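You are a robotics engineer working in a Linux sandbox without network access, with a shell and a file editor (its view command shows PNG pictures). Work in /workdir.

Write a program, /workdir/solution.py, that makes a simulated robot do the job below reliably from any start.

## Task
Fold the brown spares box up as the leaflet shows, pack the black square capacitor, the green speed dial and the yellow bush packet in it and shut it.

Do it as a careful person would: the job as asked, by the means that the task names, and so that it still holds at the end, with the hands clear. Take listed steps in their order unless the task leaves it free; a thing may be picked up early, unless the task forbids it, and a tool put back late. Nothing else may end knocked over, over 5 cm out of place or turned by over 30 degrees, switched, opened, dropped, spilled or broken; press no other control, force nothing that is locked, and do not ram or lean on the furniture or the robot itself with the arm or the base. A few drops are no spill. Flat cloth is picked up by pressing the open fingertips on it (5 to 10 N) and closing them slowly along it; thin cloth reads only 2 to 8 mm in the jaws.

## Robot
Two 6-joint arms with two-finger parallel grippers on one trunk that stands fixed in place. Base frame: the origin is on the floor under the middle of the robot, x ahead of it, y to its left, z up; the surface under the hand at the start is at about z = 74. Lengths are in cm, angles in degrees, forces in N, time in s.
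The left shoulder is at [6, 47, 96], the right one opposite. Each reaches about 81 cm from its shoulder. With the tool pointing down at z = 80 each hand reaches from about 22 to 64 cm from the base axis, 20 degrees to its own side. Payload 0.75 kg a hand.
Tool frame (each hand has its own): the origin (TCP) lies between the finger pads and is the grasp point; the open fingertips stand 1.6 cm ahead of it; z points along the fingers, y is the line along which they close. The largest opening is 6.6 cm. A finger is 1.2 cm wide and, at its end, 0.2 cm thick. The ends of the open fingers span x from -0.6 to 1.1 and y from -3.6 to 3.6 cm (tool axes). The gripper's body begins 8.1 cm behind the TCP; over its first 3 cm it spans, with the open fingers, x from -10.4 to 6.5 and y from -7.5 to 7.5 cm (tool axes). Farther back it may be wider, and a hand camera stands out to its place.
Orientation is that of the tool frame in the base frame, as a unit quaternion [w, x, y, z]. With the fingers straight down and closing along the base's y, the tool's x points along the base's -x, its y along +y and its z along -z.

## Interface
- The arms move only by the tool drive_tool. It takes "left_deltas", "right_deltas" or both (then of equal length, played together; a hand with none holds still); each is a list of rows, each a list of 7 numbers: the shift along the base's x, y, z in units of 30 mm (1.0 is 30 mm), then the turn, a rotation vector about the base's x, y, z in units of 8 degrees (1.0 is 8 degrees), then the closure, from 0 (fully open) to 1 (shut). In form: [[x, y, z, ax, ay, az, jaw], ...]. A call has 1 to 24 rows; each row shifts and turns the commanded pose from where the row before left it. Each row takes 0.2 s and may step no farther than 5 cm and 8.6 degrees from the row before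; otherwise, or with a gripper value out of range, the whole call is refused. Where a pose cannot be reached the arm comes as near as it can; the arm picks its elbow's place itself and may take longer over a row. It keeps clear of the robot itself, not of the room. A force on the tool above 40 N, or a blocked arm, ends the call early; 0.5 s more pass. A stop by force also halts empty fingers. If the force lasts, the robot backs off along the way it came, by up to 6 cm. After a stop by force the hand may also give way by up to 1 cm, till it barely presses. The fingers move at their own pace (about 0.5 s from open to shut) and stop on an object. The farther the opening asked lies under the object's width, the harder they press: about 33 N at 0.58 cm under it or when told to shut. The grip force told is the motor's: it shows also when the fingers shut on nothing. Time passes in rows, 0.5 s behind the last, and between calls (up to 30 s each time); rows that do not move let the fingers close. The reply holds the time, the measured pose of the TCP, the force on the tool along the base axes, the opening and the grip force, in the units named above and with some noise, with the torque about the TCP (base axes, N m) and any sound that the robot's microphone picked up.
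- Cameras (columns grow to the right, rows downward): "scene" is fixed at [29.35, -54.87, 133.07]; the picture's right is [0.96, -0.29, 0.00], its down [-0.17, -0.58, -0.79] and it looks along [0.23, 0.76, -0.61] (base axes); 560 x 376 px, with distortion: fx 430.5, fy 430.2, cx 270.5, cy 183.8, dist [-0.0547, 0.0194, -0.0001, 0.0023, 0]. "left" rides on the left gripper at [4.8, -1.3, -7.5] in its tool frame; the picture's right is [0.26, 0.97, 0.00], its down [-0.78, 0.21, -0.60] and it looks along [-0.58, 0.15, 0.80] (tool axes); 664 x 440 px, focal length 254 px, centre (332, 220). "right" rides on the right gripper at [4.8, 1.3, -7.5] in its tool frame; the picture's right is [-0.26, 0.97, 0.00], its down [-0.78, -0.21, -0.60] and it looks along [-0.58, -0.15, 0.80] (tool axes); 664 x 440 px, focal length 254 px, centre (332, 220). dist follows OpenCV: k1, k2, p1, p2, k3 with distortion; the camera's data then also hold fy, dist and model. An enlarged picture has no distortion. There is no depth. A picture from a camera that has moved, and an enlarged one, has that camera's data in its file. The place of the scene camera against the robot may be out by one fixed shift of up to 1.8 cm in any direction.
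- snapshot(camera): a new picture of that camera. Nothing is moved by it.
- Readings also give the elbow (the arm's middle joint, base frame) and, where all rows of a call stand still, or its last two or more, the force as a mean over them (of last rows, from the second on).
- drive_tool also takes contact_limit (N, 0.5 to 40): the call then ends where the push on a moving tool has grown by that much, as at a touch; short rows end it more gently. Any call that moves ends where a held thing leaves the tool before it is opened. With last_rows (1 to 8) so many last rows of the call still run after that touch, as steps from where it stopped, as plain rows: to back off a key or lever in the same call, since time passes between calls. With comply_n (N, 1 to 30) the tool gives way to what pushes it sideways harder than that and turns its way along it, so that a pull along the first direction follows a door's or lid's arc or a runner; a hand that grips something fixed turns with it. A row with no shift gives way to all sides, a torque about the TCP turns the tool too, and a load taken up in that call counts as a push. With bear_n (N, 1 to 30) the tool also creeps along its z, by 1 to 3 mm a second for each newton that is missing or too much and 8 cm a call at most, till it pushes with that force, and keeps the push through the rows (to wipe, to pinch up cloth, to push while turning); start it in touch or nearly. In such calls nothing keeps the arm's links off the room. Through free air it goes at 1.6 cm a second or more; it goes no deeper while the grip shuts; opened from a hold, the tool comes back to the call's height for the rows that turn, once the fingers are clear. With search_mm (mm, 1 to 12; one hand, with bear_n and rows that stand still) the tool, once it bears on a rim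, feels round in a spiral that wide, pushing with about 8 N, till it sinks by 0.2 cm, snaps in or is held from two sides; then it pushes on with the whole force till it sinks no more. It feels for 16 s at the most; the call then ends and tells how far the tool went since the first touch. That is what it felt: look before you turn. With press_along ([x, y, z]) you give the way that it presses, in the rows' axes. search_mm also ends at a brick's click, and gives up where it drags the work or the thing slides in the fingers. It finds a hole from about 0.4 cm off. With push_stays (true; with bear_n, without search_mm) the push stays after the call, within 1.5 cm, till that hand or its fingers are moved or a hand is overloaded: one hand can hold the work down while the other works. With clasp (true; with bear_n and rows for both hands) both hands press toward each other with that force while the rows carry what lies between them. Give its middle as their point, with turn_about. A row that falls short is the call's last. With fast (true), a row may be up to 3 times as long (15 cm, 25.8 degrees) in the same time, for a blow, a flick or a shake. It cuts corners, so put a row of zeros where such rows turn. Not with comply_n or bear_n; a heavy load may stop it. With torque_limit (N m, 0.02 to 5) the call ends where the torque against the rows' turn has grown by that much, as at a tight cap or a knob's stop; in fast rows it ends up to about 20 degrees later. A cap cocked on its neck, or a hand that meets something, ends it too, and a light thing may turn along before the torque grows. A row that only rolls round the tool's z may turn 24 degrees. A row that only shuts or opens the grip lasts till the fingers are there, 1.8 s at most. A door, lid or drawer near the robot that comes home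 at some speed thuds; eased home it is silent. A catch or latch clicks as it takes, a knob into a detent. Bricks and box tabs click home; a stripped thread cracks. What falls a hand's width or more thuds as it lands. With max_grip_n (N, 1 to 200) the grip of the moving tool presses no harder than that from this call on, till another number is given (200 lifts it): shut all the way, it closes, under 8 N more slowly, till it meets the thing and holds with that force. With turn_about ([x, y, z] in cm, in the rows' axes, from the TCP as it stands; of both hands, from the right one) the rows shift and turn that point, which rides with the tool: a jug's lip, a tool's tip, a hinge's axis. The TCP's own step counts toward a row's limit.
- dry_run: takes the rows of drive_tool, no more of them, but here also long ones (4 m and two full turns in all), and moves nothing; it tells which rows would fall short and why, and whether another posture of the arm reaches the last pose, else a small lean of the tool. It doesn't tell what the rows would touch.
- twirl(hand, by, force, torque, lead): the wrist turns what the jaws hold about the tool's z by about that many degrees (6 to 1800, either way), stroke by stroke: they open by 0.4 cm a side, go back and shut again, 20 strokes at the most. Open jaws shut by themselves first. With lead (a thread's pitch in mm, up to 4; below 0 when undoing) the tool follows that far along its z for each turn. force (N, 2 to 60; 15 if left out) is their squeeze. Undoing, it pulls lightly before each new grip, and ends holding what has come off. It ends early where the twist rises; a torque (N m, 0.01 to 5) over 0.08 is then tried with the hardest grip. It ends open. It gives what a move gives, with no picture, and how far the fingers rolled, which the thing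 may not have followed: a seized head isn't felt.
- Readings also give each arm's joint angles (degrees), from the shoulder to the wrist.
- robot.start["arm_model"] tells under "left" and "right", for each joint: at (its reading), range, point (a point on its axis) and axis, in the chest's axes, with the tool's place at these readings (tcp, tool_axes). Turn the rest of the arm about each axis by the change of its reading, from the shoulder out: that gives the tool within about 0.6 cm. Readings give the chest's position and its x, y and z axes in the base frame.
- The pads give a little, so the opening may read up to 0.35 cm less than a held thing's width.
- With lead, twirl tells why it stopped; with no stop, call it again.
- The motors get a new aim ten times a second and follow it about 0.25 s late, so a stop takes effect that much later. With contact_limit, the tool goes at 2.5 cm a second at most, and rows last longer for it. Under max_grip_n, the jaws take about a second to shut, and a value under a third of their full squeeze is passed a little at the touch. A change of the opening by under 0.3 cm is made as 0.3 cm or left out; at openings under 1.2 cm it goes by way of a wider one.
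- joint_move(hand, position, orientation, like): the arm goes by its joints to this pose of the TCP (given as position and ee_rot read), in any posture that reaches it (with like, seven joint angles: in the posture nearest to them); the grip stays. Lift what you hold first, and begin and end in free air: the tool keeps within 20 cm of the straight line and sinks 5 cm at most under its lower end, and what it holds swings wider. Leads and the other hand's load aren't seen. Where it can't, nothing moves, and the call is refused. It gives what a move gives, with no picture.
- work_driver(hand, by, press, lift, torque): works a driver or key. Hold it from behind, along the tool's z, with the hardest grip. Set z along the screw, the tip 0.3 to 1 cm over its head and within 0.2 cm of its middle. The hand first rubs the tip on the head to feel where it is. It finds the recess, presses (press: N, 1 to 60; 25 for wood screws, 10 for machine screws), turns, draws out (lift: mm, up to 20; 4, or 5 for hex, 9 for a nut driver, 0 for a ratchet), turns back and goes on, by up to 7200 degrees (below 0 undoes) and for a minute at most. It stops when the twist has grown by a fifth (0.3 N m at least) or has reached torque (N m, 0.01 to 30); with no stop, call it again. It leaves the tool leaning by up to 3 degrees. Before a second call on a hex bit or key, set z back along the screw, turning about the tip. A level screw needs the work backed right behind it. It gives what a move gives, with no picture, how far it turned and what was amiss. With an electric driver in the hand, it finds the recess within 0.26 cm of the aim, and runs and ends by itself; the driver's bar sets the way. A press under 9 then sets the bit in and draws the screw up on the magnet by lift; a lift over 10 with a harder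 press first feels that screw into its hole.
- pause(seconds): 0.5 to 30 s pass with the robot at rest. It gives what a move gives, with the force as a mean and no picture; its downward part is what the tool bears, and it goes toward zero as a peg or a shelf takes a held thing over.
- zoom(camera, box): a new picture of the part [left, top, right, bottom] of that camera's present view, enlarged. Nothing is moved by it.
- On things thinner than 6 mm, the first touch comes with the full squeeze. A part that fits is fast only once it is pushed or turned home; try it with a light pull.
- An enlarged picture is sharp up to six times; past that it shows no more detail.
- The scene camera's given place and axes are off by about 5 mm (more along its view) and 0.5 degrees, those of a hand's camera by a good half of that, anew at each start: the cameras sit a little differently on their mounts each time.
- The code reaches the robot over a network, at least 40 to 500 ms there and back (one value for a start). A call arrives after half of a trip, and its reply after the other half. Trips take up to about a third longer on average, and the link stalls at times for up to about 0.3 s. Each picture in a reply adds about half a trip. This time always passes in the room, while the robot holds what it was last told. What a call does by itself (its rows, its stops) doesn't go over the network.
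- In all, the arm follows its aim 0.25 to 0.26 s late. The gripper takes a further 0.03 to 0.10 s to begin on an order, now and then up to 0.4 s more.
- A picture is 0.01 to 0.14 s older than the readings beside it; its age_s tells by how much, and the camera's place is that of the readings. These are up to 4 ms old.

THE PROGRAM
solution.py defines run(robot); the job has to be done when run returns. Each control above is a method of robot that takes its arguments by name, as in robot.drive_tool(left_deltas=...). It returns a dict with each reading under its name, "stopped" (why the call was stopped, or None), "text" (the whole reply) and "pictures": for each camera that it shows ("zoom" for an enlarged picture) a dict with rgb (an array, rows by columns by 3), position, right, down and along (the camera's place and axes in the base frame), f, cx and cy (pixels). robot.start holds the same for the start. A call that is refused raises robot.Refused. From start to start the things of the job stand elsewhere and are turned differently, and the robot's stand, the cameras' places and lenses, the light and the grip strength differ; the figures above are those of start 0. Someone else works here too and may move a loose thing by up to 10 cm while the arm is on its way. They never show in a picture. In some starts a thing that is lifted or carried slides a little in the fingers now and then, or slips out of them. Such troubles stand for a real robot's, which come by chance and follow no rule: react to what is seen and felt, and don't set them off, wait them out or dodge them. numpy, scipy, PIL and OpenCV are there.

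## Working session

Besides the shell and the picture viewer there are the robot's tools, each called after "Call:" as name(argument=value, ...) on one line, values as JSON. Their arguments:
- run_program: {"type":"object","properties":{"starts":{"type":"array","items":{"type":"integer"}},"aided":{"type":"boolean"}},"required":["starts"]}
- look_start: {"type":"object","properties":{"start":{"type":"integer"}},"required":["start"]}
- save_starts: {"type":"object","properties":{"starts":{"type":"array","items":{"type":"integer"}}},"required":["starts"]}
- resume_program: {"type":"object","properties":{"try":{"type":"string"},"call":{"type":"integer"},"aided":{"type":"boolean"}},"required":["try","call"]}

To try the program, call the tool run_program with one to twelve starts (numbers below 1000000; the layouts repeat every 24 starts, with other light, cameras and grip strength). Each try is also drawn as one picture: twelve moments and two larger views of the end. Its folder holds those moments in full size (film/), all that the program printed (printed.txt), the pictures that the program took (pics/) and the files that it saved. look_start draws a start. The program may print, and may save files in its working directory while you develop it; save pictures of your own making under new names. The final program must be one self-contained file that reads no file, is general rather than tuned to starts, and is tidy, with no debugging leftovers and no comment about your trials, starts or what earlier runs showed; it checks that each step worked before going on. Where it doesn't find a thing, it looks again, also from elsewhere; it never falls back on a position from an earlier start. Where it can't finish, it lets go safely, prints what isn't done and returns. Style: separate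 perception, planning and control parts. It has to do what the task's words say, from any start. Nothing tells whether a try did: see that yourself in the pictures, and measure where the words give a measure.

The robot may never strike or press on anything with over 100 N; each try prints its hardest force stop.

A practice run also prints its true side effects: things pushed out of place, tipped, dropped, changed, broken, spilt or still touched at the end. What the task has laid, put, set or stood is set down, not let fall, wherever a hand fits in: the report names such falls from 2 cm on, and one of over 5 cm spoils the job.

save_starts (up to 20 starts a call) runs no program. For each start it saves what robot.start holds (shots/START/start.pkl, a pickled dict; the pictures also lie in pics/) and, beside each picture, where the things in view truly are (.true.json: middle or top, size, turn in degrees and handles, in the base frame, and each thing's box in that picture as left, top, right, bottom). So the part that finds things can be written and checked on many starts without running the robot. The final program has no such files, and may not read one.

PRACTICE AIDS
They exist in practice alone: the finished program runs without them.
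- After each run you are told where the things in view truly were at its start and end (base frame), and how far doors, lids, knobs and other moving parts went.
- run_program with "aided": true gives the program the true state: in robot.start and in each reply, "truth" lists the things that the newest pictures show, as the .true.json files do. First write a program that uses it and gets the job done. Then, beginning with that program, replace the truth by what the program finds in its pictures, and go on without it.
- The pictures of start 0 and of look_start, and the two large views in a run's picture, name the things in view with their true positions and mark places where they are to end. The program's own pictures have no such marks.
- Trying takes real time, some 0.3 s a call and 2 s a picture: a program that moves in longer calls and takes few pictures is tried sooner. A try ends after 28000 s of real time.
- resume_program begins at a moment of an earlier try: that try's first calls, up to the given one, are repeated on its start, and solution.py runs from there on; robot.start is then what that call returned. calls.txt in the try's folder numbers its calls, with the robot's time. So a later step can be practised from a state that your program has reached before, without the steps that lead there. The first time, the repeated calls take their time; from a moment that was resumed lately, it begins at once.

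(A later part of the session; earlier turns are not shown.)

```bash
cd /workdir/dev; wc -l *.py
```

```text
    50 chk.py
   230 ctl.py
   221 ctl_old.py
   113 dbg.py
    45 dbg_old.py
     2 e.py
    16 e1.py
    21 e10.py
    40 e11.py
    16 e12.py
    20 e13.py
    20 e14.py
    12 e15.py
    20 e2.py
    30 e3.py
    30 e4.py
    30 e5.py
    22 e6.py
    32 e7.py
    29 e8.py
    20 e9.py
     9 ed.py
    24 geo.py
   262 geom.py
   514 job.py
   474 job_081.py
   356 job_old.py
    39 kin.py
    13 lay.py
    63 lib0.py
    81 lib1.py
    38 lib2.py
   153 lib3.py
    12 mont.py
    38 opt.py
   479 plan.py
   106 plan_old.py
    20 s1.py
     7 s10.py
    10 s11.py
    20 s12.py
     8 s13.py
    26 s2.py
    27 s3.py
    26 s4.py
    17 s5.py
    31 s6.py
    25 s7.py
    12 s8.py
    17 s9.py
   481 see.py
    16 t.py
    13 t2.py
     3 t3.py
    16 t4.py
     6 t5.py
     8 t6.py
    14 vis0.py
  4483 total
```

```bash
cd /workdir/dev; cat job.py
```

```text
from collections.abc import Callable
from contextlib import suppress
from see import *
from ctl import *

# ---------------------------------------------------------------- the job

EMPTY = 0.3     # the jaws read less than this when they hold nothing
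# Where the box has to lie for the arms to get at its parts.
FAR_WORK, NEAR_WORK, WALL_WORK, PACKING, LID_WORK = (34.5, 9.5), (41.6, 2), (40.3, 2), (35, -3), (40, -4.5)
EARS = {'far front ear': 140, 'near front ear': 132, 'far back ear': 133, 'near back ear': 131}     # how far each is swept
# How the creases may lie after an attempt at the front wall, and at the lid.
WALL_STATES = ({'front': (86, 92), 'top': (76, 84), 'inner': (96, 104)},
               {'front': (30, 70), 'top': (0, 20), 'inner': (10, 60)}, {'front': (35, 92), 'top': (15, 66), 'inner': (50, 125)})
LID_STATES = ({'back': (86, 92), 'lid': (68, 98), 'flap': (84, 110)}, {'back': (10, 40), 'lid': (0, 2), 'flap': (50, 80)},
              {'back': (36, 54), 'lid': (0, 30), 'flap': (50, 80)}, {'back': (44, 60), 'lid': (28, 64), 'flap': (20, 80)})


class Skills:
    """The things that the hands can do to the box. Each ends with the fingertips up in the air."""

    def __init__(self, robot):
        self.hands = Hands(robot)
        self.arms = self.hands.arms
        self.eyes = Eyes(robot, self.arms)
        self.box = Box(38, 10, 0)
        self.locked = False
        self.views, self.items = [], {}

    def travel(self, *stances):
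        now = {side: arm.aim for side, arm in self.arms.items()}
        for stance in stances:
            arm = self.arms[stance.side]
            arm.finger, arm.width = stance.finger, stance.ready.width
        widths = {side: arm.width for side, arm in self.arms.items()}
        for leg in plan_route(now, {stance.side: stance.start for stance in stances}, widths, self.box.rims()):
            self.hands.swing({self.arms[side]: q for side, q in leg.items()})

    def views_from(self, stances):
        self.travel(*stances)
        return [self.eyes.take(stance.side) for stance in stances]

    def look(self, guesses=({},)):
        """Stands back and sees how the box is now."""
        fits = []
        for focus, distance in (((-2, 4), 40), ((0, 0), 43), ((0, 12), 43)):
            with suppress(Trouble):
                fits.append(self.eyes.track(self.views_from(plan_look(self.box, focus, distance)), self.box, guesses))
                if fits[-1].quality > 0.75:
                    break
        fit = max(fits, key=lambda fit: fit.quality, default=None)
        if fit is None or fit.quality < 0.5:
            raise Trouble('the box is not to be seen')
        self.box, self.views = fit.box, fit.views

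    def glance(self, stances, unsure=()):
        """Makes sure, from where the hands are, that the box lies as the stances expect."""
        fit = self.eyes.confirm([self.eyes.take(stance.side) for stance in stances], self.box, dict(unsure))
        if fit.shown > 30 and fit.quality < 0.42:
            raise Trouble('the box has moved')
        for stance in stances:
            stance.follow_box(self.box, fit.box)
        self.box = fit.box

    def arrange(self, spot, planner, *details):
        """The plan for a piece of work. The box is first moved to the spot if it lies badly for it."""
        for _ in range(6):
            if np.linalg.norm(self.box.origin[:2] - spot) < 4 and abs(self.box.yaw) < 9:
                with suppress(Trouble):
                    return planner(self.box, *details)
            (self.carry if self.locked else self.drag)(spot)
            self.look()
        raise Trouble('the box does not come to lie where the arms get at it')

    def descend(self, points):
        """Takes the tip of each stance over its point, and down to it."""
        arms = {stance: self.arms[stance.side] for stance in points}
        self.hands.play({arms[stance]: arms[stance].rows_along([Step(vec(*point[:2], max(arms[stance].tip[2], point[2])), stance.steps[0].axes),
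                                                               Step(point + UP)], 3) for stance, point in points.items()})
        self.hands.settle({arms[stance]: point for stance, point in points.items()})
        return list(arms.values())

    def alight(self, points):
        arms = self.descend({stance: point + UP * 0.8 for stance, point in points.items()})
        self.hands.land(arms)
        return arms

    def rise(self, *arms):
        self.hands.back_off({arm: UP * max(3, CLEAR_Z - arm.tip[2]) for arm in arms})

    def begin(self, worker, holder, newtons, brace=ZERO):
        """Brings both hands over the box, and has the holder press it on the table."""
        self.travel(worker, holder)
        self.glance((worker, holder))
        held, = self.alight({holder: holder.steps[0].point})
        self.hands.press(held, newtons, brace)
        self.glance((worker,))
        return self.arms[worker.side], held

    def drag(self, spot):
        """Slides the blank toward the spot with both hands."""
        hands, newtons = self.hands, 14
        goal = Box(*spot, self.box.yaw - np.clip(self.box.yaw, -28, 28), self.box.angles)
        stances = plan_drag(self.box, goal)
        self.travel(*stances)
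        self.glance(stances)
        arms = self.alight({stance: stance.steps[0].point for stance in stances})
        ends = {arm: goal.at(*self.box.local(arm.tip)) for arm in arms}
        hands.load(arms, newtons)
        downs = {arm: arm.push for arm in arms}
        try:
            for _ in range(4):
                lags = {arm: (end - arm.tip) * vec(1, 1, 0) for arm, end in ends.items()}
                most = max(map(np.linalg.norm, lags.values()))
                if most < 0.6:
                    break
                hands.bear({arm: [Step(arm.target + lag * 0.1, push=downs[arm] + lag / most * newtons / 2, rows=4),
                                  Step(arm.target + lag, rows=int(most / 0.4) + 2)] for arm, lag in lags.items()}, newtons)
            hands.bear({arm: [Step(push=downs[arm], rows=3)] for arm in arms}, newtons)
        finally:
            self.box = goal.shifted(np.mean([arm.tip - end for arm, end in ends.items()], 0))
        self.rise(*arms)

    def pry(self, fold, stance, newtons):
        """Presses a pad against the panel's cut edge and lifts it by friction."""
        hands, inward = self.hands, self.box.axes @ fold.inward
        arm, = self.alight({stance: self.box.at(*fold.pry_at) - inward * (fold.width + 1.2)})
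        start, along = arm.tip, np.cross(UP, inward)
        onward = lambda shift: arm.target + shift - along * 0.6 * ((arm.tip - start) @ along)
        for count in range(6):
            before = arm.tip
            hands.bear({arm: [Step(onward(inward * 0.7), rows=3)]}, 2)
            if count and (arm.tip - before) @ inward < 0.25:
                break
        for _ in range(3):
            missing = newtons + 2 + arm.force @ inward
            if missing < 2:
                break
            hands.bear({arm: [Step(push=arm.push + inward * missing * 0.8, rows=4)]}, 2)
        floor, angle = arm.tip[2], 0
        for _ in range(12):
            to_crease, before = inward * cosd(angle) - UP * sind(angle), arm.tip
            hands.bear({arm: [Step(onward((inward * sind(angle + 5) + UP * cosd(angle + 5)) * 0.7), rows=4)]}, newtons, to_crease)
            angle = np.degrees(np.arcsin(np.clip((arm.tip[2] - floor) / fold.width, 0, 1)))
            if angle > 50 or (arm.tip - before) @ to_crease > 1.2:
                break
        hands.back_off({arm: -inward * 4 + UP})
        hands.move(arm, Step(vec(*arm.tip[:2], CLEAR_Z + 1)))

    def crease(self, fold, stance, limit, dwell):
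        """Folds a lifted panel over to the limit, so far that it springs back to about upright."""
        hands, box = self.hands, self.box
        inward, angle = box.axes @ fold.inward, np.clip(box.angles[fold.name], 25, 75)
        point = lambda a: fold.point(box, fold.crease_at, a)
        step = lambda a: Step(point(a), push=(inward * sind(a) + UP * cosd(a)) * np.interp(a, (angle, 170), (1, 8)))
        arm, = self.descend({stance: point(angle) - inward * 1.5})
        hands.move(arm, *map(step, np.arange(angle + 5, limit, 7)), step(limit), pace=0.7)
        hands.wait(dwell)
        hands.move(arm, *map(step, np.arange(limit - 10, 85, -10)), Step(point(80) - inward * 1.5, push=ZERO), pace=1)
        self.rise(arm)

    def fold(self, name, spot, limit=None, dwell=0):
        """Lifts a panel off the table and, with a limit, creases it."""
        fold = FOLDS[name]
        worker, holder = self.arrange(spot, plan_fold, fold, limit or 60)
        _, held = self.begin(worker, holder, 23, -6 * self.box.axes @ fold.inward)
        lifted = 17 if limit else 10
        for _ in range(3):
            if self.box.angles[name] < lifted:
                self.pry(fold, worker, 12)
                self.travel(plan_peek(self.box, fold.point(self.box, fold.pry_at, 0) + self.box.axes @ fold.inward * 4, holder))
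                self.glance((worker,), {name: (0, 60)})
                if limit or self.box.angles[name] < lifted:
                    self.travel(worker)
        if limit and self.box.angles[name] >= lifted:
            self.crease(fold, worker, limit, dwell)
            self.box = self.box.folded({name: 0.58 * limit})
        self.rise(held)

    def fold_ear(self, name, reach):
        """Sweeps an ear of a standing side wall into the box."""
        worker, holder = self.arrange(WALL_WORK, plan_ear, name)
        arm, held = self.begin(worker, holder, 14)
        point = lambda *where: ear_point(self.box, name, *where)
        first = min(self.box.angles[name], 60)
        self.descend({worker: point(first - 40, 5.5)})
        angles = np.linspace(max(first, 0), reach, int(reach - max(first, 0)) // 17 + 1)
        self.hands.follow({arm: [Step(point(a), width=np.interp(a, (0, 50), (OPEN, 3.5))) for a in angles]}, 0.6)
        self.hands.wait(8)
        self.hands.move(arm, *[Step(point(a)) for a in np.arange(reach - 15, 29, -15)], Step(point(20, 5)), pace=1)
        self.box = self.box.folded({name: 85})
        self.rise(arm)
        self.rise(held)

    def nudge(self, name, angle):
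        worker, holder = self.arrange(WALL_WORK, plan_nudge, name, angle)
        arm, held = self.begin(worker, holder, 14)
        start, end = (step.point for step in worker.steps)
        self.descend({worker: start})
        self.hands.follow({arm: [Step(point) for point in np.linspace(start, end, 4)[1:]]}, 0.5)
        self.hands.move(arm, Step(start), pace=0.6)
        self.rise(arm)
        self.rise(held)

    def pull(self):
        """Raises the front wall by the inner wall."""
        hands = self.hands
        worker, holder = self.arrange(WALL_WORK, plan_pull)
        arm, held = self.begin(worker, holder, 22)
        steps, box = worker.steps, self.box
        self.descend({worker: steps[0].point})
        upright = [Step(FOLDS['inner'].point(box, (0, -14.1), a)) for a in np.arange(box.angles['inner'] + 10, 65, 15)]
        hands.follow({arm: upright + [Step(steps[1].point)]}, 0.6)
        hands.move(arm, Step(width=0.0, rows=10), Step(rows=3))
        hands.follow({arm: steps[2:]}, 0.5)
        hands.wait(10)
        hands.move(arm, Step(width=2.0, rows=4), Step(arm.target - box.axes @ Y * 3, width=OPEN), pace=0.6)
        self.box = box.folded({'front': 50, 'top': 2, 'inner': 20})
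        self.rise(arm)
        self.rise(held)

    def roll(self):
        """Rolls the inner wall over the ears, clamps it, and presses on the rim till the tabs click."""
        hands = self.hands
        worker, holder, presser = self.arrange(WALL_WORK, plan_roll)
        planned = self.box
        arm, held = self.begin(worker, holder, 15)
        presser.follow_box(planned, self.box)
        self.descend({worker: worker.steps[0].point})
        clicks = hands.clicks
        hands.follow({arm: worker.steps[1:]}, 0.5)
        arm.finger = -arm.finger
        hands.move(arm, Step(width=0.0, rows=8), Step(rows=4))
        self.box = self.box.folded({'front': 90, 'top': 70, 'inner': 110})
        self.rise(held)
        if hands.clicks < clicks + 2:
            self.travel(presser)
            point = presser.steps[0].point
            hands.settle({held: point + UP * 1.2})
            hands.land([held])
            hands.move(arm, Step(width=0.0, rows=2), max_grip_n=5)
            for newtons in (20, 24, 28, 30):
                hands.press(held, newtons)
                for _ in range(2):
                    if hands.clicks < clicks + 2:
                        hands.move(arm, Step(width=2.5, rows=4), Step(rows=3), max_grip_n=200)
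                        hands.move(arm, Step(width=0.0, rows=4), Step(rows=4))
                if hands.clicks >= clicks + 2:
                    break
            hands.back_off({held: UP * 3})
            hands.move(held, Step(presser.ready.point))
        hands.move(arm, Step(width=3.0, rows=5), max_grip_n=200)
        self.rise(arm)
        self.locked = hands.clicks >= clicks + 2
        if self.locked:
            self.box = self.box.folded({'front': 90, 'top': 81, 'inner': 99, 'near front ear': 90, 'far front ear': 90})

    def carry(self, spot):
        """Takes the tray by its front wall and slides it to the spot."""
        hands, goal = self.hands, Box(*spot, 0, self.box.angles)
        stance = plan_carry(self.box, goal)
        self.travel(stance, resting('left'))
        self.glance((stance,))
        arm, = self.descend({stance: stance.steps[0].point})
        hands.move(arm, Step(width=0.0, rows=8), Step(rows=3))
        end = goal.at(*self.box.local(arm.tip))
        hands.move(arm, Step(end, goal.axes @ self.box.axes.T @ arm.axes), pace=0.8)
        hands.move(arm, Step(arm.target + (end - arm.tip) * vec(1, 1, 0)), Step(width=3.0, rows=5))
        self.box = goal
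        self.rise(arm)

    def seek(self, item):
        """Finds the item in the last views of the box, or else from one place after another."""
        views, self.items = self.views, {}
        for spot in ((58, 10), (56, -4), (58, 26), (44, 22), (40, -6), (32, 20), None):
            seen = [find_item(views, each, self.box, vec(50, 10), 34) for each in ITEMS]
            self.items |= {each.name: each for each in seen if each}
            if item.name in self.items:
                return self.items[item.name]
            with suppress(Trouble):
                views = self.views_from(plan_item_look(self.box, vec(*spot, TABLE_Z))) if spot else []
        return None

    def reach_for(self, item):
        """Brings the open fingers round the item. Returns the stances for its old place and for its place in the box."""
        hands, others = self.hands, [other for other in self.items.values() if other.name != item.name]
        for _ in range(3):
            take, put = plan_pack(self.box, item, others)
            self.travel(take, resting(OTHER[take.side]))
            expected, item = item, find_item([self.eyes.take(take.side)], item, self.box, item.place, 12)
            if item is None:
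                raise Trouble('it is not where it was')
            if np.linalg.norm(item.place - expected.place) < 1.5 and abs(wrap(2 * (item.yaw - expected.yaw))) < 30:
                break
        arm, step = self.arms[take.side], take.steps[0]
        point = step.point + item.place - expected.place
        hands.move(arm, Step(width=step.width))
        self.alight({take: point})
        point[2] = arm.tip[2] + (0.8 if item.foot else 0.3)
        hands.back_off({arm: UP * 1.5})
        hands.settle({arm: point}, 0.2)
        take.ready = replace(take.ready, width=0.0)
        return take, put

    def set_down(self, stance):
        """Lowers what the hand holds till it rests, and lets go."""
        arm = self.arms[stance.side]
        if arm.opening > EMPTY:
            self.alight({stance: stance.steps[0].point + UP * 0.8})
        width = min(OPEN, arm.opening + 1.5)
        self.hands.move(arm, Step(width=width, rows=3), Step(rows=3), max_grip_n=200)
        self.rise(arm)

    def pack(self, item):
        """Carries the item into the box. What cannot be taken there is put back."""
        take, put = self.reach_for(item)
        arm = self.arms[take.side]
        try:
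            self.hands.move(arm, Step(width=0.0), Step(rows=8), max_grip_n=item.squeeze)
            self.hands.move(arm, Step(vec(*arm.target[:2], CLEAR_Z + 1)), pace=1.2)
            if arm.opening > EMPTY:
                self.travel(put)
                self.glance((put,))
            self.set_down(put)
        except Trouble:
            if arm.width == 0 and arm.opening > EMPTY:
                self.rise(arm)
                self.travel(take)
                self.set_down(take)
            raise

    def lift_lid(self):
        """Draws the lid up by its flap, so that it stays far enough off the table for a finger to get under it."""
        hands = self.hands
        worker, holder = self.arrange(LID_WORK, plan_lift)
        arm, held = self.begin(worker, holder, 18)
        self.descend({worker: worker.steps[0].point})
        steps = [replace(step, width=0.0) for step in worker.steps]
        hands.move(arm, Step(width=0.0, rows=8), Step(rows=3))
        hands.follow({arm: steps[1:]}, 0.8)
        hands.wait(8)
        hands.move(arm, *steps[-2:2:-1], Step(width=4.0, rows=5), pace=0.8)
        hands.back_off({arm: -arm.axes[:, 2] * 5})
        self.box = self.box.folded({'back': 22})
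        self.rise(held)

    def shut(self):
        """Swings the lid over, tucks its flap in behind the front wall, and presses it home."""
        hands = self.hands
        worker, holder = self.arrange(LID_WORK, plan_shut)
        arm, helper = self.begin(worker, holder, 18)
        self.descend({worker: worker.steps[0].point})
        hands.follow({arm: worker.steps[1:-1]}, 0.9)
        hands.settle({arm: worker.steps[-2].point}, 0.3)
        hands.back_off({helper: UP * 1.2})
        hands.move(helper, Step(helper.tip - helper.axes[:, 2] * 5), Step(self.box.at(-10, -14, 12)))
        self.box = self.box.folded({'back': 90, 'lid': HALF_SHUT})
        peek = plan_peek(self.box, self.box.at(0, -2, 7), worker)
        self.travel(peek)
        self.glance((peek,), {'lid': (37, 76)})
        tucker, lag = plan_tuck(self.box), HALF_SHUT - self.box.angles['lid']
        closing = lambda angles: [straddling(self.box, angle + lag, worker.finger) for angle in angles]
        bending, lowering = tucker.steps[:-len(TUCK)], tucker.steps[-len(TUCK):]
        self.travel(tucker)
        hands.settle({helper: bending[0].point})
        hands.follow({helper: bending[1:]}, 0.5)
        hands.follow({arm: closing([way[0] for way in TUCK]), helper: lowering}, 0.5)
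        hands.move(helper, Step(helper.target - self.box.axes @ Y * 4 + UP * 3), pace=1)
        hands.follow({arm: closing((85, 88))}, 0.5)
        self.box = self.box.folded({'lid': 86, 'flap': 94})
        self.press_lid()
        hands.back_off({arm: -arm.axes[:, 2] * 6})

    def press_lid(self):
        stance = plan_lid_press(self.box)
        self.travel(stance)
        arm, = self.descend({stance: stance.steps[0].point})
        self.hands.move(arm, stance.steps[1], pace=0.5)
        self.hands.land([arm], 5)
        self.hands.wait(12)
        self.rise(arm)

    def recover(self):
        """Lets go of whatever the hands touch, and lifts them."""
        for arm in self.arms.values():
            try:
                if arm.tip[2] < CLEAR_Z - 1:
                    self.hands.move(arm, Step(width=min(OPEN, arm.opening + 2) if arm.opening > 0.1 else 0.0, rows=5), max_grip_n=200)
                    self.hands.back_off({arm: UP * 1.5})
                if arm.tip[2] < CLEAR_Z + 9:
                    self.hands.back_off({arm: -arm.axes[:, 2] * 4})
                    self.rise(arm)
            except Trouble as trouble:
                print(f'The {arm.side} hand did not come free: {trouble}')


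@dataclass
class Task:
    """A step of the job: how to tell that it is done, how to make an attempt, and how the creases may lie after one."""
    what: str
    done: Callable
    attempt: Callable
    guesses: tuple = ({},)
    tries: int = 4


class Job(Skills):
    """The order of the work. Each step is tried, looked at, and tried again if it has not worked."""

    def ensure(self, task):
        for count in range(task.tries):
            if task.done():
                return
            try:
                task.attempt(count)
            except Trouble as trouble:
                print(f'While trying to {task.what}: {trouble}')
                self.recover()
            self.look(task.guesses)
        if not task.done():
            raise Trouble(f'could not {task.what}')

    def find_box(self):
        for guess in ((38, 10), (36, 24), (44, 0), (48, 14)):
            self.box = Box(*guess, 0)
            views = self.views_from(plan_look(self.box, (0, 6), 42))
            box = self.eyes.discover(views, self.box)
            if box is not None:
                self.box = box
                for pair in plan_calibration(box):
                    views += self.views_from(pair)
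                box = self.eyes.calibrate(views, box)
            if box is not None:
                self.box = box
                return self.look()
        raise Trouble('the flat box is not to be seen')

    def folding(self, name, least, attempt, unsure):
        return Task(f'fold the {name}', lambda: self.box.angles[name] >= least, attempt, (unsure,))

    def side_task(self, name, spot):
        ears = {ear: (-48, 12) for ear in EARS if PANELS[ear][0] == name}
        return self.folding(name, 74, lambda count: self.fold(name, spot, 152 + 5 * count, 10), {name: (0, 110)} | ears)

    def ear_task(self, name):
        return self.folding(name, 80, lambda count: self.fold_ear(name, EARS[name] + 10 * count), {name: (-20, 124)})

    def wing_task(self, name):
        return self.folding(name, 87, lambda count: self.fold(name, LID_WORK, 170, 4 + 4 * count), {name: (0, 115)})

    def item_task(self, item):
        def packed():
            found = self.seek(item)
            return found is not None and self.box.covers(found.place, 1)

        def attempt(count):
            if item.name not in self.items:
                self.carry(np.add(PACKING, (0, 12 * (count % 2))))
            elif np.linalg.norm(self.box.origin[:2] - PACKING) > 4 and not count:
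                self.carry(PACKING)
            else:
                self.pack(self.items[item.name])
        return Task(f'pack the {item.name}', packed, attempt, tries=7)

    def stand_sides(self, *wanted):
        """Nudges each side wall once for each of these angles that it falls short of."""
        for name, (count, least) in product(SIDES, enumerate(wanted)):
            if self.box.angles[name] < least:
                self.nudge(name, 97 + 6 * count)
                self.look()

    def raise_front(self, _):
        self.stand_sides(82, 82)
        self.pull()

    def lock_front(self, _):
        self.stand_sides(89, 85)
        self.roll()

    def is_shut(self):
        return self.box.angles['back'] > 80 and self.box.angles['back'] + self.box.angles['lid'] > 176

    def close_lid(self, _):
        if self.box.angles['back'] > 80 and self.box.angles['lid'] > 74:
            self.press_lid()
        else:
            self.shut()

    def tasks(self):
        return [self.side_task('far side', FAR_WORK),
                self.folding('inner', 10, lambda _: self.fold('inner', FAR_WORK), {'inner': (0, 60)}),
                self.side_task('near side', NEAR_WORK),
                *map(self.ear_task, EARS),
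                self.folding('front', 35, self.raise_front, {'front': (0, 80), 'inner': (0, 70)}),
                Task('lock the front wall', lambda: self.locked, self.lock_front, WALL_STATES),
                *map(self.item_task, ITEMS),
                *map(self.wing_task, ('far wing', 'near wing')),
                self.folding('flap', 55, lambda count: self.fold('flap', LID_WORK, 128 + 6 * count), {'flap': (0, 110)}),
                self.folding('back', 13, lambda _: self.lift_lid(), {'back': (0, 50)}),
                Task('shut the lid', self.is_shut, self.close_lid, LID_STATES, 5)]


def run(robot):
    job = Job(robot)
    left = job.tasks()
    try:
        job.find_box()
        while left:
            job.ensure(left[0])
            left.pop(0)
        print('The box is folded, packed and shut.')
    except Trouble as trouble:
        job.recover()
        print(f'Stopped: {trouble}. Not done: {", ".join(task.what for task in left)}.')
```

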